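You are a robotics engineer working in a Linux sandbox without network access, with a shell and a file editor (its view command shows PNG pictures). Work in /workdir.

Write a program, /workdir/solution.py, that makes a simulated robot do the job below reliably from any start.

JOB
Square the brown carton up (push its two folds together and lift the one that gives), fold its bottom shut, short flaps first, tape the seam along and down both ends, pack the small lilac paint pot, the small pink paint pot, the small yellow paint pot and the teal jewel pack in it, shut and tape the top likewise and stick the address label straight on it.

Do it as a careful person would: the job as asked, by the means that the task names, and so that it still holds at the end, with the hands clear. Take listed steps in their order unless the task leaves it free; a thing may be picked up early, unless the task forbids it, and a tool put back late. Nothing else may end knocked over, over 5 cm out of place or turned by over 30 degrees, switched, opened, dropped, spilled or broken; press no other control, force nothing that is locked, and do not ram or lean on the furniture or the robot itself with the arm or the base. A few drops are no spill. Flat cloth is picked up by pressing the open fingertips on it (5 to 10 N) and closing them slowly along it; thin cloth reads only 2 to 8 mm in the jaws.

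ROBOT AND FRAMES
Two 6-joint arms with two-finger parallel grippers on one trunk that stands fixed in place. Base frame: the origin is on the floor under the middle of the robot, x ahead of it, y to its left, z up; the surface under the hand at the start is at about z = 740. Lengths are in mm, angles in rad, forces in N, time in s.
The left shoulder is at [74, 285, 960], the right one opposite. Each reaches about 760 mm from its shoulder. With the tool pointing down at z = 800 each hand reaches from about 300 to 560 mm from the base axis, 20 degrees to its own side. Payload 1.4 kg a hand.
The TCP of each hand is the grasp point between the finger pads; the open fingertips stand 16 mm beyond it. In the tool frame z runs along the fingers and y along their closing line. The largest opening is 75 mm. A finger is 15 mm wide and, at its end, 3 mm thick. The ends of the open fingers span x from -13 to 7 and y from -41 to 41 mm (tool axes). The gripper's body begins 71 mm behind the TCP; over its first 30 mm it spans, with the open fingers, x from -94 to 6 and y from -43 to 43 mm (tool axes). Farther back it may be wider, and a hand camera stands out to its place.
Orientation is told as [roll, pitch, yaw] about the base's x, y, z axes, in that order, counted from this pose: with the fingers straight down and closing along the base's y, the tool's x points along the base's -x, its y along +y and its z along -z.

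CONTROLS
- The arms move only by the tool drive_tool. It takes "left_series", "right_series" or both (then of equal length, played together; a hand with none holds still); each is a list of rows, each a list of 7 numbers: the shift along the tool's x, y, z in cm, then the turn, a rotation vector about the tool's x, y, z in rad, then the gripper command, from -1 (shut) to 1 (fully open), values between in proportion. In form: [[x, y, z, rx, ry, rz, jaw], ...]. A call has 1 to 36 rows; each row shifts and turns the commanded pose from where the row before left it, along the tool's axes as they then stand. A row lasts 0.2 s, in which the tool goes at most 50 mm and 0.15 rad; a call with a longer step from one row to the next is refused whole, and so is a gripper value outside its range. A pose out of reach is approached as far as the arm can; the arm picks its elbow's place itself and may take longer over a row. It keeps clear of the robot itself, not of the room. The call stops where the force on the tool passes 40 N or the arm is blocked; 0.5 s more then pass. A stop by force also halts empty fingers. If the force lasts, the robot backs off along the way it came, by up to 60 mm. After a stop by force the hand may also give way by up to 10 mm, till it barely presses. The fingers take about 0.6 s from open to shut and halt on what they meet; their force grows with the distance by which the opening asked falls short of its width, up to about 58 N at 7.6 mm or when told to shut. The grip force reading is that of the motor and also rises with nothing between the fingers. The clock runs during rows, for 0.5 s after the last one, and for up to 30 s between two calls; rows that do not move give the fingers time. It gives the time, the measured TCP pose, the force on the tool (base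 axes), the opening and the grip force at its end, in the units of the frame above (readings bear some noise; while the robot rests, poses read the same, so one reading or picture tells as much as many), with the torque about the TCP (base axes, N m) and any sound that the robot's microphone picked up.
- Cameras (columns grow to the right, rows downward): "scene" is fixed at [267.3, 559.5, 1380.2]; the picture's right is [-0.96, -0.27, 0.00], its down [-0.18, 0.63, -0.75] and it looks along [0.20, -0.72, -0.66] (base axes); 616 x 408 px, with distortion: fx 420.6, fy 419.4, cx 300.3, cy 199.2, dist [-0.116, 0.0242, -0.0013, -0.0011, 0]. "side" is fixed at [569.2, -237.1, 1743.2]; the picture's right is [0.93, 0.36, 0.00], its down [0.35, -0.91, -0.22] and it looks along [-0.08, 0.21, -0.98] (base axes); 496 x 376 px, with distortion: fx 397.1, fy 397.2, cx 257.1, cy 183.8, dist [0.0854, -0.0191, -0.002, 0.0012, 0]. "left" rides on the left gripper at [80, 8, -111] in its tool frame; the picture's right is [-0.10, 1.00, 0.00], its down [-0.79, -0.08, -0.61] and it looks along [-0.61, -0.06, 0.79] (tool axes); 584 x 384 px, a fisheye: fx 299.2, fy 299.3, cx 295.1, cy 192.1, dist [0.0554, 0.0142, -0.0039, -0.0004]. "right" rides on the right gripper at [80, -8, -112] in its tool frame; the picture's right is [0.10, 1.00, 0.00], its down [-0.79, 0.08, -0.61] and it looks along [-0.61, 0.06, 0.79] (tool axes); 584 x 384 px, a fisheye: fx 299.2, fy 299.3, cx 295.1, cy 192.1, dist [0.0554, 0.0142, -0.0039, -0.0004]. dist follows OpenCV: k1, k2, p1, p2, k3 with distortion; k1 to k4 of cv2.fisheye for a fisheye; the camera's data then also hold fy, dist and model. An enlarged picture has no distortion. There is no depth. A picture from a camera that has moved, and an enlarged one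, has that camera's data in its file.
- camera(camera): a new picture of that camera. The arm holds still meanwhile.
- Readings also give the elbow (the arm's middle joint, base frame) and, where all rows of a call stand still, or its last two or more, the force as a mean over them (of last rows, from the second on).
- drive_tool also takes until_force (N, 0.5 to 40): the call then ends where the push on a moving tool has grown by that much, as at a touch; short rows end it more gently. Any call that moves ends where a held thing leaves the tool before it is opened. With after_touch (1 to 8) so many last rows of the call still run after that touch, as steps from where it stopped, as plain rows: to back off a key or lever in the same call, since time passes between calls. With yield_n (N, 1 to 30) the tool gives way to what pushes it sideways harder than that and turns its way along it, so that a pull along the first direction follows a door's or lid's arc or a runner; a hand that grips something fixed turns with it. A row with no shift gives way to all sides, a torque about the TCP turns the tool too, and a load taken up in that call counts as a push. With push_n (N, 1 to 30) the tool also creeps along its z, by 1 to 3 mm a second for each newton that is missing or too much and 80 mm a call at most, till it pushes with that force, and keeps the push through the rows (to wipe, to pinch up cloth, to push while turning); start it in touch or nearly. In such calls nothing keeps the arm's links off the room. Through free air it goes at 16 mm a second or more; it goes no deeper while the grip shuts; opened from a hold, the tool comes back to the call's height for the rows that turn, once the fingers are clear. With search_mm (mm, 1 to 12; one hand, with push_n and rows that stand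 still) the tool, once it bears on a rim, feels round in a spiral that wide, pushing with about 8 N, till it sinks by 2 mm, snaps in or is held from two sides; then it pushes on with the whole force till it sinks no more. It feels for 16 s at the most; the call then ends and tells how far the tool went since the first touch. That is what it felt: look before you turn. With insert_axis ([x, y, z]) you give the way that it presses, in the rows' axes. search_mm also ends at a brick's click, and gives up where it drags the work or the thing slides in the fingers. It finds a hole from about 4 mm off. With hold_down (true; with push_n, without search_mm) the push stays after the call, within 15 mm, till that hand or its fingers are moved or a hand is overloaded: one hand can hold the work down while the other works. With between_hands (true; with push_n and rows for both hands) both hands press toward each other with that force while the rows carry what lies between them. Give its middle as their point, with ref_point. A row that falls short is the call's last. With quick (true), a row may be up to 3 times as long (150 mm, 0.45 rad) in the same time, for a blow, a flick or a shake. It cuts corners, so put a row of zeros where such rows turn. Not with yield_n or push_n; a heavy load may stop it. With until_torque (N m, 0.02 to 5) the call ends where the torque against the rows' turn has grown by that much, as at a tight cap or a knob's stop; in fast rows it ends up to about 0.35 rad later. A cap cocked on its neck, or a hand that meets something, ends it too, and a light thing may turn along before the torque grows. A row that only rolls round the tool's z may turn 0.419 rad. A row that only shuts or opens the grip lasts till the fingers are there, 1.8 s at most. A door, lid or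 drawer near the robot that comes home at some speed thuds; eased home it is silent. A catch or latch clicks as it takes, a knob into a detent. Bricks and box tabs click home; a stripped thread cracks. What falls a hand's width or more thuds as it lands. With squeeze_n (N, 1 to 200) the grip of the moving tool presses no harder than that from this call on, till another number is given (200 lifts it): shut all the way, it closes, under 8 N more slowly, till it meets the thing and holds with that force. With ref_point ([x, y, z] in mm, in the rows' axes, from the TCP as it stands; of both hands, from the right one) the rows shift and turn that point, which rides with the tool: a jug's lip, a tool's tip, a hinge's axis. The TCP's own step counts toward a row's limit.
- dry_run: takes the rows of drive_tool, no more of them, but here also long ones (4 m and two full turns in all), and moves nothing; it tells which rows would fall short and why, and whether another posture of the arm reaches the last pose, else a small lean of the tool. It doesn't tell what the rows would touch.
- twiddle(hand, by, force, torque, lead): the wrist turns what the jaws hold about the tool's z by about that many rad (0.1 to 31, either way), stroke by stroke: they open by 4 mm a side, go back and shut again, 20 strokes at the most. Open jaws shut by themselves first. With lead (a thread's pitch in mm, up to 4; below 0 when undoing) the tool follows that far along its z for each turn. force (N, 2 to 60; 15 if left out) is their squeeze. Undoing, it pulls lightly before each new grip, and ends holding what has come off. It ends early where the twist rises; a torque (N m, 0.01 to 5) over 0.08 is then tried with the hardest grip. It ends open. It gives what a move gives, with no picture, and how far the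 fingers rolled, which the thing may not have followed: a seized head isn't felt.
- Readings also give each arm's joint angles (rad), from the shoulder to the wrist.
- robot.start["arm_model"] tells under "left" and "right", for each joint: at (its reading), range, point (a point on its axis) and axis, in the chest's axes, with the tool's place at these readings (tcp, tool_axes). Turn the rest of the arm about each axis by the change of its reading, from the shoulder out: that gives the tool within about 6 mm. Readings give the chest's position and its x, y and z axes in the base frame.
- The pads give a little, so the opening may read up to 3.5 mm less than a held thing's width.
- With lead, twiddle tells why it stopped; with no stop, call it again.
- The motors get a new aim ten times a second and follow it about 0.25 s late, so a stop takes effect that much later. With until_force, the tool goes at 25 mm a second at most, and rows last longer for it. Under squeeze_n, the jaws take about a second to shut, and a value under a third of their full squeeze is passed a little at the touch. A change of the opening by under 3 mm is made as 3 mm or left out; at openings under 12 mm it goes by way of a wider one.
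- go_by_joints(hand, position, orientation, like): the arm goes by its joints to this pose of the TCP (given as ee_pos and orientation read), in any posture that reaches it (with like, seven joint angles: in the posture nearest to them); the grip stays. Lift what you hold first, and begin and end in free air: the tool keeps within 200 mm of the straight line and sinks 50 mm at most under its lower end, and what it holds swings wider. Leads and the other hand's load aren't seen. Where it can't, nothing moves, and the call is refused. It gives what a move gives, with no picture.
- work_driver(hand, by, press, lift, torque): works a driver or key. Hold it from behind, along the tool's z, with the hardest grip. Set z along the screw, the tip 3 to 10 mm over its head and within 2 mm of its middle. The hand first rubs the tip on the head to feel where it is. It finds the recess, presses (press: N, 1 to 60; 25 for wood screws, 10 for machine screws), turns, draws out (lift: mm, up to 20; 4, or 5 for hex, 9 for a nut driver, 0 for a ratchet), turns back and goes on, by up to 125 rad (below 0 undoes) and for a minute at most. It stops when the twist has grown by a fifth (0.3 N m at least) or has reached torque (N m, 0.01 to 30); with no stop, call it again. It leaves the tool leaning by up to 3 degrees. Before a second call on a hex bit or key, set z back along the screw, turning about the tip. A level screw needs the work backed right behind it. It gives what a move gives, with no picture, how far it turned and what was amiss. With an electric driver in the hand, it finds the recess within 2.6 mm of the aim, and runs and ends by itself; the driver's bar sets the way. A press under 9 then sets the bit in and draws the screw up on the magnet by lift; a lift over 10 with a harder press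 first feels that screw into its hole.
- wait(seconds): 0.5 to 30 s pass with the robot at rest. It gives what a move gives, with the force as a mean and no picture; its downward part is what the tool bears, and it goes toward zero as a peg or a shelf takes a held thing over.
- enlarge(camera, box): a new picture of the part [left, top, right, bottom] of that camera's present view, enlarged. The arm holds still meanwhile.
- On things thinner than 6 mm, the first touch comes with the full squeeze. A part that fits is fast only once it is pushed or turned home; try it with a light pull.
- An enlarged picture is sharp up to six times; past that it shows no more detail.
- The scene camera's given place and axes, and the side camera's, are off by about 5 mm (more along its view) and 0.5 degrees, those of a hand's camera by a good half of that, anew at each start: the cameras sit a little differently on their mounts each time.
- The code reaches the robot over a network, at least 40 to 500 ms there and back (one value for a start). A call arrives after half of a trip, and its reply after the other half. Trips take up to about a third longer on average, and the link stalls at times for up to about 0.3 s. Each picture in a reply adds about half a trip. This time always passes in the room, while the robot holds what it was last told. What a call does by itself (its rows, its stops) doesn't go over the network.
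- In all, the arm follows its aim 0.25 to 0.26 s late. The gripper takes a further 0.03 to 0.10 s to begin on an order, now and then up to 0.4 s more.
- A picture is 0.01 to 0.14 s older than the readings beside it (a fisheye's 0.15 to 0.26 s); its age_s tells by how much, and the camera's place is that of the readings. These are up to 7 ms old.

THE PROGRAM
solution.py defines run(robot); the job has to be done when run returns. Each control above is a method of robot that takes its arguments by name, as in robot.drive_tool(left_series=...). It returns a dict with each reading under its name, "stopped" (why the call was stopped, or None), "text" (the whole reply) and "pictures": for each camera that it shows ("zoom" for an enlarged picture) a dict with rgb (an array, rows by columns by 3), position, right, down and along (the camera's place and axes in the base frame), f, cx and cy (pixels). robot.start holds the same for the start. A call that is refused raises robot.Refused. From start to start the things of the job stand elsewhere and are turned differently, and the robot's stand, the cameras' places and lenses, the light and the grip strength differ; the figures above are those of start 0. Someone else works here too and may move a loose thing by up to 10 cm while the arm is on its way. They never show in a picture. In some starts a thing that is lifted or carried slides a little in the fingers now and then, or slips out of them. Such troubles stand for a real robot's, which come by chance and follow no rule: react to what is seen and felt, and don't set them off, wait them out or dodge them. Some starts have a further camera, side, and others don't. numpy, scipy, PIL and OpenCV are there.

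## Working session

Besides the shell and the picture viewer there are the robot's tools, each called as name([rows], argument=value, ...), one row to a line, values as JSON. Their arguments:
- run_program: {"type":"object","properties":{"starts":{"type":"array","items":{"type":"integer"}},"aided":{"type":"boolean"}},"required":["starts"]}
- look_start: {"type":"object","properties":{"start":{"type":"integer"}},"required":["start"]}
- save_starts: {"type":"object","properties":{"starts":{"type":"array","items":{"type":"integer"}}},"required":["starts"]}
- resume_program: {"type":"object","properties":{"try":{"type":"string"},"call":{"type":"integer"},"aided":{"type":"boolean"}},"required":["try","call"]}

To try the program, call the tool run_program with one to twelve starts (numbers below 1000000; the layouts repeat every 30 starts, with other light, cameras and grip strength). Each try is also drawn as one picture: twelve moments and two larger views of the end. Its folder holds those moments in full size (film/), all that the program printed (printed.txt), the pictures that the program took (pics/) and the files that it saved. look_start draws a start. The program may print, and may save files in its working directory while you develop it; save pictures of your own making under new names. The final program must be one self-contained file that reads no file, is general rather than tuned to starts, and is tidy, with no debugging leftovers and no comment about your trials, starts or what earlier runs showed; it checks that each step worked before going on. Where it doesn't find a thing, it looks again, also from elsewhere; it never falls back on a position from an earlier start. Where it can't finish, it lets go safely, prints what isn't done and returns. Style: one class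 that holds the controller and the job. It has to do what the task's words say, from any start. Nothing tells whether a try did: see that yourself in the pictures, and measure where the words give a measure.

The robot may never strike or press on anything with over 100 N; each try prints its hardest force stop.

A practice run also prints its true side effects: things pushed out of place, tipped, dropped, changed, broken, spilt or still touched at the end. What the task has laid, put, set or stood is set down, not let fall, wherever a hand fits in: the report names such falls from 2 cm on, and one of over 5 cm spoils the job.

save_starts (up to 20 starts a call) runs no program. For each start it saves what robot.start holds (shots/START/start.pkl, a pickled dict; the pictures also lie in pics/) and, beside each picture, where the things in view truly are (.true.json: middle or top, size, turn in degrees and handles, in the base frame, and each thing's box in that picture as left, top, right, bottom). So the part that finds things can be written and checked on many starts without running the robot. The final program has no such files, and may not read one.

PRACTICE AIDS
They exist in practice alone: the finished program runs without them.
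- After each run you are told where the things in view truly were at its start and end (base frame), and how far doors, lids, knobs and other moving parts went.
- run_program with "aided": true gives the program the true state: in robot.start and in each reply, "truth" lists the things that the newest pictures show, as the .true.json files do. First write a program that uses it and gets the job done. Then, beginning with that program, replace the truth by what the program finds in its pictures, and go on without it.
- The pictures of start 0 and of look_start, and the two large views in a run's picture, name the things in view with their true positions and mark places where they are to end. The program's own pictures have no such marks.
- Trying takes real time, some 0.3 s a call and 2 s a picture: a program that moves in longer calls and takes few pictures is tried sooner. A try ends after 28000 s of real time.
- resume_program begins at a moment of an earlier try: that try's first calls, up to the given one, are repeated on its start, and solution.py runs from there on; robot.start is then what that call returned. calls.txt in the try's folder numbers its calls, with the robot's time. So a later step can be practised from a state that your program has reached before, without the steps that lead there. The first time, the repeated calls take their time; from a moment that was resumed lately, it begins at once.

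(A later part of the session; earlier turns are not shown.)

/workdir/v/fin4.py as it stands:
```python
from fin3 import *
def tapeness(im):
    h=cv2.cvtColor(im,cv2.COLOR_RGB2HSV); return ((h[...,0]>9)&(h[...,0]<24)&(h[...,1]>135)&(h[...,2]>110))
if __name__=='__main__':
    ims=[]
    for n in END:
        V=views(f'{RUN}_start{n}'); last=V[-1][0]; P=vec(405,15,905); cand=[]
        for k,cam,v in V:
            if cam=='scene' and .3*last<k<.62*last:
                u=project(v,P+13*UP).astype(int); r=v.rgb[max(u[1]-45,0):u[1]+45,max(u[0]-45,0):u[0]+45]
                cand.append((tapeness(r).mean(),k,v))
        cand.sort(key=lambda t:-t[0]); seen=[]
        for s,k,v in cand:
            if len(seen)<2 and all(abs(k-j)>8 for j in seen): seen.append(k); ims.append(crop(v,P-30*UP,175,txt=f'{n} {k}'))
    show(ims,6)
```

run_program(starts=[200,201,202,203,204,205,206,207,208,209,210,211], aided=false)

```text
start 200: the program ran to its end; ended at 1507 s after 794 calls; force stops 0; side effects: none; picture: runs/133_start200/film.png
truly, at the start (base frame, mm): brown carton middle [468.0, 110.0, 742.0], turned -95.0 degrees; small lilac paint pot middle [425.0, -227.0, 759.0], turned 95.0 degrees; brown carton inside top [423.0, 115.0, 818.0], turned -95.0 degrees; small pink paint pot middle [504.0, -353.0, 759.0], turned 108.0 degrees; small yellow paint pot middle [345.0, -191.0, 759.0], turned 84.0 degrees; teal jewel pack middle [366.0, -338.0, 753.0], turned -40.0 degrees; address label middle [612.0, -308.0, 815.0], turned -125.0 degrees; brown carton back bottom flap middle [365.0, -30.0, 751.0], turned to 0.0 degrees (shut 90.0, open 0.0); brown carton right bottom flap middle [365.0, -66.0, 744.0], turned to -0.0 degrees (shut 90.0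, open 0.0); brown carton front bottom flap middle [379.0, 119.0, 742.0], turned to 0.0 degrees (shut 90.0, open 0.0); brown carton left bottom flap middle [386.0, 153.0, 748.0], turned to 0.0 degrees (shut 90.0, open 0.0); brown carton back wall middle [453.0, -39.0, 751.0], turned to 178.0 degrees (shut 90.0, open 0.0); brown carton right wall middle [450.0, -74.0, 744.0], turned to 2.0 degrees (shut 90.0, open 0.0); brown carton left wall middle [471.0, 145.0, 748.0], turned to 2.0 degrees (shut 90.0, open 0.0); brown carton right top flap middle [535.0, -82.0, 744.0], turned to -0.0 degrees (shut 90.0, open 0.0); brown carton back top flap middle [542.0, -47.0, 751.0], turned to 0.0 degrees (shut 90.0, open 0.0)
truly, at the end (base frame, mm): brown carton middle [421.0, -68.0, 792.0], turned -162.0 degrees; address label middle [409.0, -22.0, 845.0], turned -71.0 degrees; red tape gun middle [481.0, 332.0, 769.0], turned 9.0 degrees; brown carton back wall middle [369.0, 77.0, 792.0], turned to 91.7 degrees (shut 90.0, open 0.0); brown carton back top flap middle [381.0, 40.0, 843.0], turned to 90.3 degrees (shut 90.0, open 0.0); brown carton right top flap middle [325.0, -18.0, 838.0], turned to 91.2 degrees (shut 90.0, open 0.0); brown carton right wall middle [289.0, -30.0, 792.0], turned to 88.3 degrees (shut 90.0, open 0.0); brown carton front top flap middle [409.0, -32.0, 843.0], turned to 90.4 degrees (shut 90.0, open 0.0)
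truly, parts that move: brown carton back bottom flap turns from 90 (shut) to 0 (open) degrees: 0 at the start, -0.1 to 90.2 on the way, 90 at the end; brown carton right bottom flap turns from 90 (shut) to 0 (open) degrees: -0 at the start, -0 to 163.1 on the way, 89.7 at the end; brown carton front bottom flap turns from 90 (shut) to 0 (open) degrees: 0 at the start, 0 to 90.5 on the way, 90 at the end; brown carton left bottom flap turns from 90 (shut) to 0 (open) degrees: 0 at the start, 0 to 165.1 on the way, 89.7 at the end; brown carton back wall turns from 90 (shut) to 0 (open) degrees: 178 at the start, 45 to 178 on the way, 91.7 at the end; brown carton right wall turns from 90 (shut) to 0 (open) degrees: 2 at the start, 2 to 135 on the way, 88.3 at the end; brown carton left wall turns from 90 (shut) to 0 (open) degrees: 2 at the start, 2 to 135 on the way, 88.3 at the end; brown carton right top flap turns from 90 (shut) to 0 (open) degrees: -0 at the start, -0.6 to 160.2 on the way, 91.2 at the end
The parcel is packed, taped and labelled.

start 201: the program ran to its end; ended at 1435 s after 826 calls; force stops 1, the hardest at 40 N; side effects: none; picture: runs/133_start201/film.png
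truly, at the start (base frame, mm): small lilac paint pot middle [644.0, -261.0, 759.0], turned 129.0 degrees; brown carton inside top [384.0, 179.0, 818.0], turned -45.0 degrees; small pink paint pot middle [723.0, -94.0, 759.0], turned -72.0 degrees; small yellow paint pot middle [608.0, -55.0, 759.0], turned 83.0 degrees; teal jewel pack middle [601.0, -195.0, 753.0], turned 138.0 degrees; address label middle [748.0, 13.0, 815.0], turned -45.0 degrees; brown carton left bottom flap middle [331.0, 175.0, 748.0], turned to 0.0 degrees (shut 90.0, open 0.0); brown carton front bottom flap middle [353.0, 148.0, 742.0], turned to 0.0 degrees (shut 90.0, open 0.0); brown carton left wall middle [391.0, 236.0, 748.0], turned to 2.0 degrees (shut 90.0, open 0.0); red tape gun middle [264.0, 354.0, 769.0], turned 55.0 degrees; brown carton back bottom flap middle [459.0, 42.0, 751.0], turned to 0.0 degrees (shut 90.0, open 0.0); brown carton left top flap middle [451.0, 296.0, 748.0], turned to 0.0 degrees (shut 90.0, open 0.0); brown carton front top flap middle [479.0, 274.0, 742.0], turned to 0.0 degrees (shut 90.0, open 0.0); brown carton back wall middle [522.0, 105.0, 751.0], turned to 178.0 degrees (shut 90.0, open 0.0); brown carton right bottom flap middle [487.0, 20.0, 744.0], turned to -0.0 degrees (shut 90.0, open 0.0); brown carton back top flap middle [585.0, 168.0, 751.0], turned to 0.0 degrees (shut 90.0, open 0.0)
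truly, at the end (base frame, mm): brown carton middle [459.0, -21.0, 792.0], turned -155.0 degrees; address label middle [440.0, 22.0, 845.0], turned -64.0 degrees; red tape gun middle [261.0, 355.0, 769.0], turned 55.0 degrees; folded teal t-shirt middle [189.0, 607.0, 771.0], turned -44.0 degrees; folded teal t-shirt middle [193.0, 617.0, 750.0], turned -46.0 degrees; brown carton back wall middle [388.0, 116.0, 792.0], turned to 92.6 degrees (shut 90.0, open 0.0); brown carton back top flap middle [404.0, 81.0, 843.0], turned to 90.3 degrees (shut 90.0, open 0.0); brown carton right top flap middle [356.0, 17.0, 838.0], turned to 92.1 degrees (shut 90.0, open 0.0); brown carton left top flap middle [491.0, 77.0, 837.0], turned to 93.4 degrees (shut 90.0, open 0.0)
truly, parts that move: brown carton left bottom flap turns from 90 (shut) to 0 (open) degrees: 0 at the start, 0 to 163.8 on the way, 89.7 at the end; brown carton front bottom flap turns from 90 (shut) to 0 (open) degrees: 0 at the start, -1.7 to 90.4 on the way, 90 at the end; brown carton left wall turns from 90 (shut) to 0 (open) degrees: 2 at the start, 2 to 135 on the way, 87.4 at the end; brown carton back bottom flap turns from 90 (shut) to 0 (open) degrees: 0 at the start, -1 to 90.4 on the way, 90 at the end; brown carton left top flap turns from 90 (shut) to 0 (open) degrees: 0 at the start, -1.6 to 166.2 on the way, 93.4 at the end; brown carton front top flap turns from 90 (shut) to 0 (open) degrees: 0 at the start, -0.5 to 90.4 on the way, 90.3 at the end; brown carton back wall turns from 90 (shut) to 0 (open) degrees: 178 at the start, 45 to 178 on the way, 92.6 at the end; brown carton right bottom flap turns from 90 (shut) to 0 (open) degrees: -0 at the start, -0 to 166.8 on the way, 89.7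 at the end
The parcel is packed, taped and labelled.

start 202: the program ran to its end; ended at 1580 s after 816 calls; force stops 0; side effects: none; picture: runs/133_start202/film.png
truly, at the start (base frame, mm): small lilac paint pot middle [291.0, -332.0, 759.0], turned 138.0 degrees; brown carton inside top [362.0, -59.0, 818.0], turned -81.0 degrees; small pink paint pot middle [391.0, -459.0, 759.0], turned -128.0 degrees; small yellow paint pot middle [410.0, -371.0, 759.0], turned 48.0 degrees; teal jewel pack middle [271.0, -424.0, 753.0], turned -109.0 degrees; address label middle [574.0, -351.0, 815.0], turned -90.0 degrees; brown carton left bottom flap middle [316.0, -30.0, 748.0], turned to 0.0 degrees (shut 90.0, open 0.0); brown carton front bottom flap middle [318.0, -66.0, 742.0], turned to 0.0 degrees (shut 90.0, open 0.0); brown carton left wall middle [400.0, -17.0, 748.0], turned to 2.0 degrees (shut 90.0, open 0.0); brown carton back bottom flap middle [342.0, -214.0, 751.0], turned to 0.0 degrees (shut 90.0, open 0.0); brown carton back wall middle [429.0, -200.0, 751.0], turned to 178.0 degrees (shut 90.0, open 0.0); brown carton left top flap middle [484.0, -3.0, 748.0], turned to 0.0 degrees (shut 90.0, open 0.0); brown carton front top flap middle [493.0, -38.0, 742.0], turned to 0.0 degrees (shut 90.0, open 0.0); brown carton back top flap middle [517.0, -186.0, 751.0], turned to 0.0 degrees (shut 90.0, open 0.0); label feeder middle [600.0, -351.0, 777.0], turned -90.0 degrees; red tape gun middle [387.0, 277.0, 769.0], turned 8.0 degrees
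truly, at the end (base frame, mm): brown carton middle [430.0, -45.0, 792.0], turned -157.0 degrees; address label middle [417.0, 1.0, 846.0], turned -67.0 degrees; red tape gun middle [387.0, 279.0, 769.0], turned 9.0 degrees; brown carton back wall middle [366.0, 95.0, 792.0], turned to 91.3 degrees (shut 90.0, open 0.0); brown carton back top flap middle [381.0, 60.0, 843.0], turned to 90.3 degrees (shut 90.0, open 0.0); brown carton right top flap middle [330.0, -3.0, 839.0], turned to 90.5 degrees (shut 90.0, open 0.0); brown carton right wall middle [295.0, -19.0, 792.0], turned to 88.7 degrees (shut 90.0, open 0.0); folded teal t-shirt middle [563.0, 495.0, 771.0], turned -89.0 degrees
truly, parts that move: brown carton left bottom flap turns from 90 (shut) to 0 (open) degrees: 0 at the start, 0 to 163 on the way, 89.7 at the end; brown carton front bottom flap turns from 90 (shut) to 0 (open) degrees: 0 at the start, 0 to 90.4 on the way, 90 at the end; brown carton left wall turns from 90 (shut) to 0 (open) degrees: 2 at the start, 2 to 135 on the way, 88.7 at the end; brown carton back bottom flap turns from 90 (shut) to 0 (open) degrees: 0 at the start, 0 to 90.4 on the way, 90 at the end; brown carton back wall turns from 90 (shut) to 0 (open) degrees: 178 at the start, 45 to 178 on the way, 91.3 at the end; brown carton left top flap turns from 90 (shut) to 0 (open) degrees: 0 at the start, -1.7 to 167 on the way, 94.2 at the end; brown carton front top flap turns from 90 (shut) to 0 (open) degrees: 0 at the start, -0.7 to 90.5 on the way, 90.4 at the end; brown carton back top flap turns from 90 (shut) to 0 (open) degrees: 0 at the start, -1.2 to 90.5 on the way, 90.3 at the end
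The parcel is packed, taped and labelled.

start 203: the program ran to its end; ended at 1479 s after 943 calls; force stops 0; side effects: none; picture: runs/133_start203/film.png
truly, at the start (base frame, mm): brown carton middle [502.0, 52.0, 742.0], turned -85.0 degrees; small lilac paint pot middle [349.0, -264.0, 759.0], turned 151.0 degrees; brown carton inside top [458.0, 48.0, 818.0], turned -85.0 degrees; small pink paint pot middle [428.0, -306.0, 759.0], turned -83.0 degrees; small yellow paint pot middle [345.0, -174.0, 759.0], turned 159.0 degrees; teal jewel pack middle [411.0, -447.0, 753.0], turned 169.0 degrees; address label middle [644.0, -280.0, 815.0], turned -97.0 degrees; brown carton left bottom flap middle [415.0, 80.0, 748.0], turned to 0.0 degrees (shut 90.0, open 0.0); brown carton front bottom flap middle [414.0, 45.0, 742.0], turned to 0.0 degrees (shut 90.0, open 0.0); brown carton back bottom flap middle [426.0, -105.0, 751.0], turned to 0.0 degrees (shut 90.0, open 0.0); brown carton left wall middle [499.0, 87.0, 748.0], turned to 2.0 degrees (shut 90.0, open 0.0); brown carton back wall middle [514.0, -98.0, 751.0], turned to 178.0 degrees (shut 90.0, open 0.0); brown carton left top flap middle [584.0, 94.0, 748.0], turned to 0.0 degrees (shut 90.0, open 0.0); brown carton front top flap middle [591.0, 59.0, 742.0], turned to 0.0 degrees (shut 90.0, open 0.0); red tape gun middle [502.0, 270.0, 769.0], turned 10.0 degrees; brown carton back top flap middle [603.0, -91.0, 751.0], turned to 0.0 degrees (shut 90.0, open 0.0)
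truly, at the end (base frame, mm): brown carton middle [463.0, -58.0, 792.0], turned -154.0 degrees; address label middle [441.0, -18.0, 845.0], turned -64.0 degrees; red tape gun middle [504.0, 269.0, 769.0], turned 9.0 degrees; brown carton back wall middle [392.0, 78.0, 792.0], turned to 92.4 degrees (shut 90.0, open 0.0); brown carton right wall middle [326.0, -39.0, 792.0], turned to 87.6 degrees (shut 90.0, open 0.0); brown carton right top flap middle [360.0, -21.0, 839.0], turned to 89.9 degrees (shut 90.0, open 0.0); brown carton back top flap middle [408.0, 43.0, 843.0], turned to 90.2 degrees (shut 90.0, open 0.0)
truly, parts that move: brown carton left bottom flap turns from 90 (shut) to 0 (open) degrees: 0 at the start, -0.7 to 166.1 on the way, 89.8 at the end; brown carton front bottom flap turns from 90 (shut) to 0 (open) degrees: 0 at the start, 0 to 90.5 on the way, 90 at the end; brown carton back bottom flap turns from 90 (shut) to 0 (open) degrees: 0 at the start, 0 to 90.4 on the way, 90 at the end; brown carton left wall turns from 90 (shut) to 0 (open) degrees: 2 at the start, 2 to 135 on the way, 87.6 at the end; brown carton back wall turns from 90 (shut) to 0 (open) degrees: 178 at the start, 45 to 178 on the way, 92.4 at the end; brown carton left top flap turns from 90 (shut) to 0 (open) degrees: 0 at the start, -1.5 to 166.5 on the way, 94 at the end; brown carton front top flap turns from 90 (shut) to 0 (open) degrees: 0 at the start, -0.7 to 90 on the way, 89.9 at the end; brown carton back top flap turns from 90 (shut) to 0 (open) degrees: 0 at the start, -1.7 to 90.4 on the way, 90.2 at the end
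The parcel is packed, taped and labelled.

start 204: the program ran to its end; ended at 1532 s after 784 calls; force stops 0; side effects: none; picture: runs/133_start204/film.png
truly, at the start (base frame, mm): brown carton middle [411.0, 33.0, 742.0], turned -72.0 degrees; small lilac paint pot middle [312.0, -321.0, 759.0], turned 157.0 degrees; brown carton inside top [368.0, 19.0, 818.0], turned -72.0 degrees; small pink paint pot middle [469.0, -315.0, 759.0], turned -79.0 degrees; small yellow paint pot middle [297.0, -185.0, 759.0], turned -104.0 degrees; teal jewel pack middle [377.0, -411.0, 753.0], turned 26.0 degrees; address label middle [601.0, -312.0, 815.0], turned -96.0 degrees; brown carton left bottom flap middle [319.0, 39.0, 748.0], turned to 0.0 degrees (shut 90.0, open 0.0); brown carton front bottom flap middle [326.0, 5.0, 742.0], turned to 0.0 degrees (shut 90.0, open 0.0); brown carton left wall middle [400.0, 66.0, 748.0], turned to 2.0 degrees (shut 90.0, open 0.0); brown carton back bottom flap middle [374.0, -138.0, 751.0], turned to 0.0 degrees (shut 90.0, open 0.0); brown carton left top flap middle [480.0, 93.0, 748.0], turned to 0.0 degrees (shut 90.0, open 0.0); brown carton front top flap middle [495.0, 61.0, 742.0], turned to 0.0 degrees (shut 90.0, open 0.0); brown carton back wall middle [458.0, -110.0, 751.0], turned to 178.0 degrees (shut 90.0, open 0.0); brown carton back top flap middle [542.0, -82.0, 751.0], turned to 0.0 degrees (shut 90.0, open 0.0); label feeder middle [627.0, -314.0, 777.0], turned -96.0 degrees
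truly, at the end (base frame, mm): brown carton middle [430.0, -62.0, 792.0], turned -159.0 degrees; address label middle [412.0, -18.0, 845.0], turned -69.0 degrees; red tape gun middle [495.0, 320.0, 769.0], turned 6.0 degrees; brown carton back wall middle [370.0, 80.0, 792.0], turned to 91.9 degrees (shut 90.0, open 0.0); brown carton back top flap middle [384.0, 44.0, 843.0], turned to 90.3 degrees (shut 90.0, open 0.0); brown carton right top flap middle [331.0, -17.0, 839.0], turned to 90.0 degrees (shut 90.0, open 0.0); brown carton right wall middle [296.0, -32.0, 792.0], turned to 88.1 degrees (shut 90.0, open 0.0); brown carton front top flap middle [417.0, -26.0, 843.0], turned to 90.2 degrees (shut 90.0, open 0.0)
truly, parts that move: brown carton left bottom flap turns from 90 (shut) to 0 (open) degrees: 0 at the start, 0 to 161.4 on the way, 89.7 at the end; brown carton front bottom flap turns from 90 (shut) to 0 (open) degrees: 0 at the start, 0 to 90.4 on the way, 90 at the end; brown carton left wall turns from 90 (shut) to 0 (open) degrees: 2 at the start, 2 to 135 on the way, 88.1 at the end; brown carton back bottom flap turns from 90 (shut) to 0 (open) degrees: 0 at the start, -0.1 to 90.4 on the way, 90 at the end; brown carton left top flap turns from 90 (shut) to 0 (open) degrees: 0 at the start, -1.6 to 165 on the way, 93.5 at the end; brown carton front top flap turns from 90 (shut) to 0 (open) degrees: 0 at the start, 0 to 90.3 on the way, 90.2 at the end; brown carton back wall turns from 90 (shut) to 0 (open) degrees: 178 at the start, 45 to 178 on the way, 91.9 at the end; brown carton back top flap turns from 90 (shut) to 0 (open) degrees: 0 at the start, -1.2 to 90.4 on the way, 90.3 at the end
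The parcel is packed, taped and labelled.

start 205: the program ran to its end; ended at 1573 s after 871 calls; force stops 1, the hardest at 40 N; side effects: none; picture: runs/133_start205/film.png
truly, at the start (base frame, mm): brown carton middle [389.0, -7.0, 742.0], turned -69.0 degrees; small lilac paint pot middle [302.0, -415.0, 759.0], turned 73.0 degrees; brown carton inside top [347.0, -23.0, 818.0], turned -69.0 degrees; small pink paint pot middle [399.0, -348.0, 759.0], turned -81.0 degrees; small yellow paint pot middle [221.0, -325.0, 759.0], turned -112.0 degrees; teal jewel pack middle [221.0, -169.0, 753.0], turned -29.0 degrees; address label middle [503.0, -323.0, 815.0], turned -115.0 degrees; brown carton left bottom flap middle [297.0, -5.0, 748.0], turned to 0.0 degrees (shut 90.0, open 0.0); brown carton front bottom flap middle [306.0, -39.0, 742.0], turned to 0.0 degrees (shut 90.0, open 0.0); brown carton left wall middle [376.0, 26.0, 748.0], turned to 2.0 degrees (shut 90.0, open 0.0); brown carton back bottom flap middle [360.0, -179.0, 751.0], turned to 0.0 degrees (shut 90.0, open 0.0); brown carton back wall middle [443.0, -147.0, 751.0], turned to 178.0 degrees (shut 90.0, open 0.0); brown carton left top flap middle [455.0, 57.0, 748.0], turned to 0.0 degrees (shut 90.0, open 0.0); brown carton front top flap middle [471.0, 25.0, 742.0], turned to 0.0 degrees (shut 90.0, open 0.0); label feeder middle [527.0, -334.0, 777.0], turned -115.0 degrees; brown carton back top flap middle [526.0, -114.0, 751.0], turned to 0.0 degrees (shut 90.0, open 0.0)
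truly, at the end (base frame, mm): brown carton middle [438.0, -66.0, 792.0], turned -154.0 degrees; address label middle [419.0, -22.0, 845.0], turned -64.0 degrees; red tape gun middle [408.0, 219.0, 769.0], turned 8.0 degrees; folded teal t-shirt middle [513.0, 446.0, 771.0], turned -89.0 degrees; label feeder middle [527.0, -334.0, 777.0], turned -115.0 degrees; brown carton right wall middle [302.0, -47.0, 792.0], turned to 88.6 degrees (shut 90.0, open 0.0); brown carton right top flap middle [336.0, -30.0, 839.0], turned to 89.9 degrees (shut 90.0, open 0.0); folded teal t-shirt middle [523.0, 450.0, 750.0], turned -91.0 degrees; brown carton back wall middle [367.0, 70.0, 792.0], turned to 91.4 degrees (shut 90.0, open 0.0); brown carton back top flap middle [384.0, 36.0, 843.0], turned to 90.2 degrees (shut 90.0, open 0.0); brown carton front top flap middle [421.0, -32.0, 843.0], turned to 90.2 degrees (shut 90.0, open 0.0)
truly, parts that move: brown carton left bottom flap turns from 90 (shut) to 0 (open) degrees: 0 at the start, 0 to 165.5 on the way, 89.7 at the end; brown carton front bottom flap turns from 90 (shut) to 0 (open) degrees: 0 at the start, 0 to 90.5 on the way, 90 at the end; brown carton left wall turns from 90 (shut) to 0 (open) degrees: 2 at the start, 2 to 135 on the way, 88.6 at the end; brown carton back bottom flap turns from 90 (shut) to 0 (open) degrees: 0 at the start, -3.3 to 90.4 on the way, 90 at the end; brown carton back wall turns from 90 (shut) to 0 (open) degrees: 178 at the start, 45 to 178 on the way, 91.4 at the end; brown carton left top flap turns from 90 (shut) to 0 (open) degrees: 0 at the start, -1.5 to 149.1 on the way, 89.9 at the end; brown carton front top flap turns from 90 (shut) to 0 (open) degrees: 0 at the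 start, -3.6 to 90.3 on the way, 90.2 at the end; brown carton back top flap turns from 90 (shut) to 0 (open) degrees: 0 at the start, 0 to 90.4 on the way, 90.2 at the end
The parcel is packed, taped and labelled.

start 206: the program ran to its end; ended at 1476 s after 897 calls; force stops 0; side effects: none; picture: runs/133_start206/film.png
truly, at the start (base frame, mm): brown carton middle [531.0, 59.0, 742.0], turned -101.0 degrees; small lilac paint pot middle [312.0, -198.0, 759.0], turned 109.0 degrees; brown carton inside top [487.0, 67.0, 818.0], turned -101.0 degrees; small pink paint pot middle [341.0, -278.0, 759.0], turned -147.0 degrees; small yellow paint pot middle [445.0, -415.0, 759.0], turned 58.0 degrees; teal jewel pack middle [447.0, -280.0, 753.0], turned -107.0 degrees; address label middle [572.0, -297.0, 815.0], turned -72.0 degrees; brown carton back bottom flap middle [416.0, -72.0, 751.0], turned to 0.0 degrees (shut 90.0, open 0.0); brown carton front bottom flap middle [443.0, 75.0, 742.0], turned to 0.0 degrees (shut 90.0, open 0.0); brown carton left bottom flap middle [454.0, 109.0, 748.0], turned to 0.0 degrees (shut 90.0, open 0.0); brown carton back wall middle [503.0, -89.0, 751.0], turned to 178.0 degrees (shut 90.0, open 0.0); brown carton left wall middle [537.0, 93.0, 748.0], turned to 2.0 degrees (shut 90.0, open 0.0); label feeder middle [596.0, -289.0, 777.0], turned -72.0 degrees; brown carton back top flap middle [590.0, -105.0, 751.0], turned to 0.0 degrees (shut 90.0, open 0.0); brown carton front top flap middle [618.0, 42.0, 742.0], turned to 0.0 degrees (shut 90.0, open 0.0); brown carton left top flap middle [621.0, 78.0, 748.0], turned to 0.0 degrees (shut 90.0, open 0.0)
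truly, at the end (base frame, mm): brown carton middle [415.0, -68.0, 792.0], turned -161.0 degrees; address label middle [401.0, -20.0, 845.0], turned -71.0 degrees; red tape gun middle [487.0, 308.0, 769.0], turned 9.0 degrees; brown carton back wall middle [360.0, 75.0, 792.0], turned to 92.5 degrees (shut 90.0, open 0.0); brown carton back top flap middle [372.0, 39.0, 843.0], turned to 90.3 degrees (shut 90.0, open 0.0); brown carton right top flap middle [317.0, -19.0, 838.0], turned to 91.9 degrees (shut 90.0, open 0.0); brown carton right wall middle [281.0, -32.0, 792.0], turned to 87.5 degrees (shut 90.0, open 0.0); brown carton front top flap middle [403.0, -32.0, 843.0], turned to 90.3 degrees (shut 90.0, open 0.0)
truly, parts that move: brown carton back bottom flap turns from 90 (shut) to 0 (open) degrees: 0 at the start, -1.7 to 90.4 on the way, 90 at the end; brown carton front bottom flap turns from 90 (shut) to 0 (open) degrees: 0 at the start, -1.5 to 90.4 on the way, 90 at the end; brown carton left bottom flap turns from 90 (shut) to 0 (open) degrees: 0 at the start, 0 to 158.3 on the way, 89.7 at the end; brown carton back wall turns from 90 (shut) to 0 (open) degrees: 178 at the start, 45 to 178 on the way, 92.5 at the end; brown carton left wall turns from 90 (shut) to 0 (open) degrees: 2 at the start, 2 to 135 on the way, 87.5 at the end; brown carton back top flap turns from 90 (shut) to 0 (open) degrees: 0 at the start, -1.2 to 90.4 on the way, 90.3 at the end; brown carton front top flap turns from 90 (shut) to 0 (open) degrees: 0 at the start, -0.2 to 90.4 on the way, 90.3 at the end; brown carton left top flap turns from 90 (shut) to 0 (open) degrees: 0 at the start, -1.6 to 161.3 on the way, 90.4 at the end
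The parcel is packed, taped and labelled.

start 207: the program ran to its end; ended at 1537 s after 831 calls; force stops 0; side effects: none; picture: runs/133_start207/film.png
truly, at the start (base frame, mm): brown carton middle [443.0, 105.0, 742.0], turned -90.0 degrees; small lilac paint pot middle [447.0, -185.0, 759.0], turned 100.0 degrees; brown carton inside top [398.0, 105.0, 818.0], turned -90.0 degrees; small pink paint pot middle [348.0, -185.0, 759.0], turned -14.0 degrees; small yellow paint pot middle [462.0, -385.0, 759.0], turned 63.0 degrees; teal jewel pack middle [263.0, -328.0, 753.0], turned -32.0 degrees; address label middle [538.0, -270.0, 815.0], turned -90.0 degrees; brown carton front bottom flap middle [354.0, 105.0, 742.0], turned to 0.0 degrees (shut 90.0, open 0.0); brown carton left bottom flap middle [358.0, 140.0, 748.0], turned to 0.0 degrees (shut 90.0, open 0.0); brown carton back bottom flap middle [354.0, -45.0, 751.0], turned to 0.0 degrees (shut 90.0, open 0.0); brown carton right bottom flap middle [358.0, -80.0, 744.0], turned to -0.0 degrees (shut 90.0, open 0.0); brown carton left wall middle [443.0, 140.0, 748.0], turned to 2.0 degrees (shut 90.0, open 0.0); brown carton back wall middle [443.0, -45.0, 751.0], turned to 178.0 degrees (shut 90.0, open 0.0); brown carton left top flap middle [528.0, 140.0, 748.0], turned to 0.0 degrees (shut 90.0, open 0.0); brown carton front top flap middle [532.0, 105.0, 742.0], turned to 0.0 degrees (shut 90.0, open 0.0); brown carton back top flap middle [532.0, -45.0, 751.0], turned to 0.0 degrees (shut 90.0, open 0.0)
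truly, at the end (base frame, mm): brown carton middle [428.0, -42.0, 792.0], turned -156.0 degrees; address label middle [406.0, -2.0, 845.0], turned -66.0 degrees; red tape gun middle [442.0, 314.0, 769.0], turned 10.0 degrees; brown carton back wall middle [363.0, 98.0, 792.0], turned to 91.4 degrees (shut 90.0, open 0.0); brown carton back top flap middle [378.0, 63.0, 843.0], turned to 90.3 degrees (shut 90.0, open 0.0); brown carton right wall middle [293.0, -17.0, 792.0], turned to 88.6 degrees (shut 90.0, open 0.0); brown carton right top flap middle [327.0, -1.0, 839.0], turned to 90.0 degrees (shut 90.0, open 0.0); label feeder middle [564.0, -270.0, 777.0], turned -90.0 degrees; brown carton left top flap middle [463.0, 57.0, 838.0], turned to 91.7 degrees (shut 90.0, open 0.0); folded teal t-shirt middle [563.0, 545.0, 771.0], turned -89.0 degrees
truly, parts that move: brown carton front bottom flap turns from 90 (shut) to 0 (open) degrees: 0 at the start, 0 to 90.4 on the way, 90.1 at the end; brown carton left bottom flap turns from 90 (shut) to 0 (open) degrees: 0 at the start, 0 to 164.8 on the way, 89.8 at the end; brown carton back bottom flap turns from 90 (shut) to 0 (open) degrees: 0 at the start, -0.1 to 90.4 on the way, 90 at the end; brown carton right bottom flap turns from 90 (shut) to 0 (open) degrees: -0 at the start, -0 to 160.4 on the way, 89.7 at the end; brown carton left wall turns from 90 (shut) to 0 (open) degrees: 2 at the start, 2 to 135 on the way, 88.6 at the end; brown carton back wall turns from 90 (shut) to 0 (open) degrees: 178 at the start, 45 to 178 on the way, 91.4 at the end; brown carton left top flap turns from 90 (shut) to 0 (open) degrees: 0 at the start, -1.5 to 162.9 on the way, 91.7 at the end; brown carton front top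 flap turns from 90 (shut) to 0 (open) degrees: 0 at the start, 0 to 90.4 on the way, 90.3 at the end
The parcel is packed, taped and labelled.

start 208: the program ran to its end; ended at 1755 s after 993 calls; force stops 0; side effects: none; picture: runs/133_start208/film.png
truly, at the start (base frame, mm): small lilac paint pot middle [423.0, -235.0, 759.0], turned 151.0 degrees; brown carton inside top [429.0, 117.0, 818.0], turned -123.0 degrees; small pink paint pot middle [470.0, -329.0, 759.0], turned -155.0 degrees; small yellow paint pot middle [339.0, -266.0, 759.0], turned -104.0 degrees; teal jewel pack middle [376.0, -395.0, 753.0], turned 10.0 degrees; address label middle [583.0, -272.0, 815.0], turned -60.0 degrees; brown carton back bottom flap middle [311.0, 15.0, 751.0], turned to 0.0 degrees (shut 90.0, open 0.0); brown carton right bottom flap middle [295.0, -17.0, 744.0], turned to -0.0 degrees (shut 90.0, open 0.0); brown carton back wall middle [386.0, -34.0, 751.0], turned to 178.0 degrees (shut 90.0, open 0.0); brown carton right wall middle [366.0, -63.0, 744.0], turned to 2.0 degrees (shut 90.0, open 0.0); brown carton front bottom flap middle [392.0, 141.0, 742.0], turned to 0.0 degrees (shut 90.0, open 0.0); brown carton left bottom flap middle [415.0, 168.0, 748.0], turned to 0.0 degrees (shut 90.0, open 0.0); brown carton back top flap middle [460.0, -82.0, 751.0], turned to 0.0 degrees (shut 90.0, open 0.0); brown carton right top flap middle [438.0, -109.0, 744.0], turned to -0.0 degrees (shut 90.0, open 0.0); brown carton left wall middle [486.0, 122.0, 748.0], turned to 2.0 degrees (shut 90.0, open 0.0); brown carton front top flap middle [542.0, 44.0, 742.0], turned to 0.0 degrees (shut 90.0, open 0.0)
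truly, at the end (base frame, mm): brown carton middle [428.0, -71.0, 792.0], turned -161.0 degrees; address label middle [416.0, -32.0, 845.0], turned -71.0 degrees; red tape gun middle [488.0, 314.0, 769.0], turned 10.0 degrees; brown carton back wall middle [374.0, 73.0, 792.0], turned to 91.6 degrees (shut 90.0, open 0.0); brown carton right top flap middle [331.0, -22.0, 836.0], turned to 94.2 degrees (shut 90.0, open 0.0); brown carton right wall middle [295.0, -35.0, 792.0], turned to 88.4 degrees (shut 90.0, open 0.0); brown carton back top flap middle [387.0, 37.0, 843.0], turned to 90.4 degrees (shut 90.0, open 0.0); brown carton front top flap middle [415.0, -35.0, 843.0], turned to 90.4 degrees (shut 90.0, open 0.0)
truly, parts that move: brown carton back bottom flap turns from 90 (shut) to 0 (open) degrees: 0 at the start, -0.1 to 90.4 on the way, 90 at the end; brown carton right bottom flap turns from 90 (shut) to 0 (open) degrees: -0 at the start, -0 to 164.3 on the way, 89.7 at the end; brown carton back wall turns from 90 (shut) to 0 (open) degrees: 178 at the start, 45 to 178 on the way, 91.6 at the end; brown carton right wall turns from 90 (shut) to 0 (open) degrees: 2 at the start, 2 to 135 on the way, 88.4 at the end; brown carton front bottom flap turns from 90 (shut) to 0 (open) degrees: 0 at the start, 0 to 90.6 on the way, 90 at the end; brown carton left bottom flap turns from 90 (shut) to 0 (open) degrees: 0 at the start, 0 to 165.8 on the way, 89.7 at the end; brown carton back top flap turns from 90 (shut) to 0 (open) degrees: 0 at the start, -1.5 to 90.5 on the way, 90.4 at the end; brown carton right top flap turns from 90 (shut) to 0 (open) degrees: -0 at the start, -0.5 to 166.7 on the way, 94.2 at the end
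The parcel is packed, taped and labelled.

start 209: the program ran to its end; ended at 1545 s after 905 calls; force stops 0; side effects: none; picture: runs/133_start209/film.png
truly, at the start (base frame, mm): brown carton middle [421.0, 95.0, 742.0], turned -35.0 degrees; small lilac paint pot middle [412.0, -192.0, 759.0], turned 88.0 degrees; brown carton inside top [395.0, 58.0, 818.0], turned -35.0 degrees; small pink paint pot middle [415.0, -384.0, 759.0], turned -142.0 degrees; small yellow paint pot middle [399.0, -291.0, 759.0], turned 86.0 degrees; teal jewel pack middle [312.0, -306.0, 753.0], turned 160.0 degrees; address label middle [555.0, -335.0, 815.0], turned -124.0 degrees; brown carton left bottom flap middle [343.0, 46.0, 748.0], turned to 0.0 degrees (shut 90.0, open 0.0); brown carton front bottom flap middle [370.0, 22.0, 742.0], turned to 0.0 degrees (shut 90.0, open 0.0); brown carton left wall middle [393.0, 115.0, 748.0], turned to 2.0 degrees (shut 90.0, open 0.0); brown carton back bottom flap middle [492.0, -65.0, 751.0], turned to 0.0 degrees (shut 90.0, open 0.0); brown carton left top flap middle [442.0, 184.0, 748.0], turned to 0.0 degrees (shut 90.0, open 0.0); brown carton front top flap middle [473.0, 167.0, 742.0], turned to 0.0 degrees (shut 90.0, open 0.0); brown carton back wall middle [543.0, 8.0, 751.0], turned to 178.0 degrees (shut 90.0, open 0.0); label feeder middle [577.0, -350.0, 777.0], turned -124.0 degrees; brown carton back top flap middle [595.0, 80.0, 751.0], turned to 0.0 degrees (shut 90.0, open 0.0)
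truly, at the end (base frame, mm): brown carton middle [423.0, -69.0, 792.0], turned -163.0 degrees; address label middle [413.0, -21.0, 845.0], turned -72.0 degrees; brown carton back wall middle [377.0, 77.0, 792.0], turned to 91.1 degrees (shut 90.0, open 0.0); brown carton back top flap middle [388.0, 40.0, 843.0], turned to 90.3 degrees (shut 90.0, open 0.0); brown carton right top flap middle [329.0, -17.0, 839.0], turned to 90.0 degrees (shut 90.0, open 0.0); brown carton right wall middle [293.0, -28.0, 792.0], turned to 88.9 degrees (shut 90.0, open 0.0); red tape gun middle [536.0, 308.0, 769.0], turned 10.0 degrees; brown carton front top flap middle [412.0, -33.0, 843.0], turned to 90.0 degrees (shut 90.0, open 0.0); label feeder middle [577.0, -350.0, 777.0], turned -124.0 degrees
truly, parts that move: brown carton left bottom flap turns from 90 (shut) to 0 (open) degrees: 0 at the start, 0 to 163.9 on the way, 89.7 at the end; brown carton front bottom flap turns from 90 (shut) to 0 (open) degrees: 0 at the start, -1 to 90.5 on the way, 90 at the end; brown carton left wall turns from 90 (shut) to 0 (open) degrees: 2 at the start, 2 to 135 on the way, 88.9 at the end; brown carton back bottom flap turns from 90 (shut) to 0 (open) degrees: 0 at the start, -1.5 to 90.1 on the way, 90 at the end; brown carton left top flap turns from 90 (shut) to 0 (open) degrees: 0 at the start, -1.5 to 162.8 on the way, 91.7 at the end; brown carton front top flap turns from 90 (shut) to 0 (open) degrees: 0 at the start, -4 to 90.1 on the way, 90 at the end; brown carton back wall turns from 90 (shut) to 0 (open) degrees: 178 at the start, 45 to 178 on the way, 91.1 at the end; brown carton back top flap turns from 90 (shut) to 0 (open) degrees: 0 at the start, 0 to 90.6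 on the way, 90.3 at the end
The parcel is packed, taped and labelled.

start 210: the program ran to its end; ended at 1454 s after 881 calls; force stops 0; side effects: none; picture: runs/133_start210/film.png
truly, at the start (base frame, mm): brown carton middle [452.0, 99.0, 742.0], turned -92.0 degrees; small lilac paint pot middle [462.0, -262.0, 759.0], turned 104.0 degrees; brown carton inside top [407.0, 101.0, 818.0], turned -92.0 degrees; small pink paint pot middle [363.0, -410.0, 759.0], turned 37.0 degrees; small yellow paint pot middle [531.0, -185.0, 759.0], turned -12.0 degrees; teal jewel pack middle [364.0, -325.0, 753.0], turned -93.0 degrees; address label middle [574.0, -289.0, 815.0], turned -91.0 degrees; brown carton back bottom flap middle [358.0, -47.0, 751.0], turned to 0.0 degrees (shut 90.0, open 0.0); brown carton front bottom flap middle [363.0, 102.0, 742.0], turned to 0.0 degrees (shut 90.0, open 0.0); brown carton left bottom flap middle [368.0, 137.0, 748.0], turned to 0.0 degrees (shut 90.0, open 0.0); brown carton right bottom flap middle [361.0, -83.0, 744.0], turned to -0.0 degrees (shut 90.0, open 0.0); brown carton back wall middle [447.0, -50.0, 751.0], turned to 178.0 degrees (shut 90.0, open 0.0); brown carton left wall middle [453.0, 135.0, 748.0], turned to 2.0 degrees (shut 90.0, open 0.0); brown carton back top flap middle [536.0, -53.0, 751.0], turned to 0.0 degrees (shut 90.0, open 0.0); brown carton front top flap middle [541.0, 96.0, 742.0], turned to 0.0 degrees (shut 90.0, open 0.0); brown carton left top flap middle [538.0, 132.0, 748.0], turned to 0.0 degrees (shut 90.0, open 0.0)
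truly, at the end (base frame, mm): brown carton middle [429.0, -70.0, 792.0], turned -160.0 degrees; address label middle [412.0, -24.0, 845.0], turned -70.0 degrees; red tape gun middle [474.0, 321.0, 769.0], turned 7.0 degrees; brown carton back wall middle [376.0, 74.0, 792.0], turned to 91.0 degrees (shut 90.0, open 0.0); brown carton right top flap middle [333.0, -22.0, 839.0], turned to 90.7 degrees (shut 90.0, open 0.0); brown carton back top flap middle [388.0, 38.0, 843.0], turned to 90.3 degrees (shut 90.0, open 0.0); brown carton right wall middle [297.0, -35.0, 792.0], turned to 89.0 degrees (shut 90.0, open 0.0); brown carton front top flap middle [416.0, -34.0, 843.0], turned to 90.4 degrees (shut 90.0, open 0.0)
truly, parts that move: brown carton back bottom flap turns from 90 (shut) to 0 (open) degrees: 0 at the start, -1.6 to 90.5 on the way, 90 at the end; brown carton front bottom flap turns from 90 (shut) to 0 (open) degrees: 0 at the start, -1.5 to 90.6 on the way, 90 at the end; brown carton left bottom flap turns from 90 (shut) to 0 (open) degrees: 0 at the start, 0 to 165.5 on the way, 89.7 at the end; brown carton right bottom flap turns from 90 (shut) to 0 (open) degrees: -0 at the start, -0 to 165.9 on the way, 89.7 at the end; brown carton back wall turns from 90 (shut) to 0 (open) degrees: 178 at the start, 45 to 178 on the way, 91 at the end; brown carton left wall turns from 90 (shut) to 0 (open) degrees: 2 at the start, 2 to 135 on the way, 89 at the end; brown carton back top flap turns from 90 (shut) to 0 (open) degrees: 0 at the start, -1.5 to 90.5 on the way, 90.3 at the end; brown carton front top flap turns from 90 (shut) to 0 (open) degrees: 0 at the start, -0.1 to 90.4 on the way, 90.4 at the end
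The parcel is packed, taped and labelled.

start 211: the program ran to its end; ended at 1413 s after 801 calls; force stops 0; side effects: none; picture: runs/133_start211/film.png
truly, at the start (base frame, mm): brown carton middle [515.0, 31.0, 742.0], turned -119.0 degrees; small lilac paint pot middle [593.0, -219.0, 759.0], turned 5.0 degrees; brown carton inside top [476.0, 52.0, 818.0], turned -119.0 degrees; small pink paint pot middle [360.0, -230.0, 759.0], turned -63.0 degrees; small yellow paint pot middle [394.0, -416.0, 759.0], turned 32.0 degrees; teal jewel pack middle [297.0, -333.0, 753.0], turned 39.0 degrees; address label middle [562.0, -359.0, 815.0], turned -59.0 degrees; brown carton back bottom flap middle [365.0, -58.0, 751.0], turned to 0.0 degrees (shut 90.0, open 0.0); brown carton right bottom flap middle [352.0, -91.0, 744.0], turned to -0.0 degrees (shut 90.0, open 0.0); brown carton front bottom flap middle [437.0, 73.0, 742.0], turned to 0.0 degrees (shut 90.0, open 0.0); brown carton back wall middle [443.0, -101.0, 751.0], turned to 178.0 degrees (shut 90.0, open 0.0); brown carton left bottom flap middle [458.0, 102.0, 748.0], turned to 0.0 degrees (shut 90.0, open 0.0); brown carton right wall middle [426.0, -132.0, 744.0], turned to 2.0 degrees (shut 90.0, open 0.0); brown carton left wall middle [532.0, 61.0, 748.0], turned to 2.0 degrees (shut 90.0, open 0.0); red tape gun middle [392.0, 268.0, 769.0], turned 14.0 degrees; brown carton back top flap middle [521.0, -143.0, 751.0], turned to 0.0 degrees (shut 90.0, open 0.0)
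truly, at the end (base frame, mm): brown carton middle [436.0, -76.0, 792.0], turned -159.0 degrees; address label middle [423.0, -32.0, 845.0], turned -68.0 degrees; red tape gun middle [394.0, 267.0, 769.0], turned 14.0 degrees; brown carton right top flap middle [338.0, -30.0, 839.0], turned to 90.0 degrees (shut 90.0, open 0.0); brown carton back wall middle [378.0, 67.0, 792.0], turned to 91.4 degrees (shut 90.0, open 0.0); brown carton right wall middle [302.0, -44.0, 792.0], turned to 88.6 degrees (shut 90.0, open 0.0); brown carton back top flap middle [391.0, 31.0, 843.0], turned to 90.3 degrees (shut 90.0, open 0.0); folded teal t-shirt middle [563.0, 495.0, 771.0], turned -89.0 degrees; brown carton front top flap middle [422.0, -40.0, 843.0], turned to 90.1 degrees (shut 90.0, open 0.0); label feeder middle [584.0, -345.0, 777.0], turned -59.0 degrees
truly, parts that move: brown carton back bottom flap turns from 90 (shut) to 0 (open) degrees: 0 at the start, -1.5 to 90.4 on the way, 90 at the end; brown carton right bottom flap turns from 90 (shut) to 0 (open) degrees: -0 at the start, -0 to 164.1 on the way, 89.8 at the end; brown carton front bottom flap turns from 90 (shut) to 0 (open) degrees: 0 at the start, -1.5 to 90.5 on the way, 90 at the end; brown carton back wall turns from 90 (shut) to 0 (open) degrees: 178 at the start, 45 to 178 on the way, 91.4 at the end; brown carton left bottom flap turns from 90 (shut) to 0 (open) degrees: 0 at the start, 0 to 165.9 on the way, 89.7 at the end; brown carton right wall turns from 90 (shut) to 0 (open) degrees: 2 at the start, 2 to 135 on the way, 88.6 at the end; brown carton left wall turns from 90 (shut) to 0 (open) degrees: 2 at the start, 2 to 135 on the way, 88.6 at the end; brown carton back top flap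 turns from 90 (shut) to 0 (open) degrees: 0 at the start, -1.3 to 90.4 on the way, 90.3 at the end
The parcel is packed, taped and labelled.
```

```bash
cd /workdir; cmp solution.py v/final_133.py && echo same; wc solution.py; cd v; tail -5 ends.py; ls /workdir; cat fin2.py | head -60
```

```text
same
  2740  18400 147162 solution.py
import os
RUN=os.environ.get('RUN','121')
ENDS={'121':{138:((434,-67),(366,70),-154),139:((429,-63),(372,80),-160),140:((430,-58),(373,84),-159),141:((470,-27),(390,104),-150),142:((404,-84),(329,50),-152),143:((448,-63),(396,81),-162),144:((437,-62),(377,80),-158),145:((431,-91),(374,51),-159),146:((422,-63),(364,79),-159),147:((424,-40),(358,99),-156),148:((428,-61),(371,81),-160),149:((421,-72),(372,74),-162)}}
ENDS['131']={188:((424,-58),(363,83),-158),189:((436,-77),(372,63),-157),190:((465,-49),(391,85),-152),191:((423,-87),(338,41),-148),192:((433,-65),(339,56),-143),193:((435,-65),(384,80),-161),194:((449,-14),(379,123),-154),196:((422,-60),(362,82),-158),197:((435,-90),(370,49),-156),198:((419,-108),(385,42),-168),199:((431,-68),(369,73),-158)}
__pycache__
build.sh
dev
log.txt
pics
runs
shots
solution.py
src
start0
v
x
import sys,glob,os,json; sys.path.insert(0,'../dev')
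from S import *
from ends import *
END=ENDS[RUN]
def views(run):
    out=[]
    for f in glob.glob(f'../runs/{run}/pics/*.png'):
        n,cam=os.path.basename(f)[:-4].split('_',1)
        if not os.path.exists(f[:-3]+'json'): continue
        d=json.load(open(f[:-3]+'json')); d['rgb']=cv2.imread(f)[:,:,::-1].copy(); out.append((int(n),cam,make_view(cam,d)))
    return sorted(out,key=lambda t:t[0])
def final(n):
    a,b,yaw=END[n]; at=vec((a[0]+b[0])/2,(a[1]+b[1])/2,0); G=turn('z',yaw+180); V=views(f'{RUN}_start{n}'); last=V[-1][0]; out=[]
    for nrm,P,A,box,back in ((UP,at+844.7*UP,G,(-125,125,-85,85,0,1.),60),)+tuple((s*G[:,0],at+792*UP+s*114*G[:,0],np.c_[G[:,1]*s,UP,G[:,0]*s],(-85,85,-65,65,0,1.),110) for s in (-1,1)):
        best=(0,np.zeros((9,9,3),np.uint8),'')
        for k,cam,v in V:
            if k<last-back or not in_view(v,P,project(v,P)): continue
            im=ortho(v,P,A,*box); r=im.astype(int); h,w=r.shape[:2]; r=r[20:h-20,20:w-20]; brown=((r[...,0]>r[...,2]+8)|(r.min(2)>130)).mean()
            sc=min(v.f[0]/norm(P-v.at),1)*(unit(v.at-P)@nrm)*brown**4
            if sc>best[0]: best=sc,im,f'{last-k} {cam}'
        out.append(best[1:])
    im=np.zeros((170,250+340,3),np.uint8); x=0
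    for (i,t),w in zip(out,(250,170,170)):
        im[:i.shape[0],x:x+i.shape[1]]=i; cv2.putText(im,f'{n} {t}',(x+5,163),0,.45,(255,255,255)); x+=w
    return im
if __name__=='__main__': show([final(n) for n in END],2)
```

```bash
cd /workdir/v; grep -q "ENDS\['133'\]" ends.py || echo "ENDS['133']={200:((421,-68),(369,77),-162),201:((459,-21),(388,116),-155),202:((430,-45),(366,95),-157),203:((463,-58),(392,78),-154),204:((430,-62),(370,80),-159),205:((438,-66),(367,70),-154),206:((415,-68),(360,75),-161),207:((428,-42),(363,98),-156),208:((428,-71),(374,73),-161),209:((423,-69),(377,77),-163),210:((429,-70),(376,74),-160),211:((436,-76),(378,67),-159)}" >> ends.py
export OMP_NUM_THREADS=1; RUN=133 python3 fin2.py && cp a.png r133_top.png; RUN=133 python3 fin3.py && cp a.png r133_far.png; RUN=133 python3 fin4.py && cp a.png r133_bottom.png; ls -la r133*; ls ../runs/133_start200
```

```text
-rw-r--r-- 1 agent agent 1280412 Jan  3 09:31 r133_bottom.png
-rw-r--r-- 1 agent agent 1044302 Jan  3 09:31 r133_far.png
-rw-r--r-- 1 agent agent 1357237 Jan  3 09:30 r133_top.png
calls.txt
film
film.png
pics
printed.txt
solution.py
```

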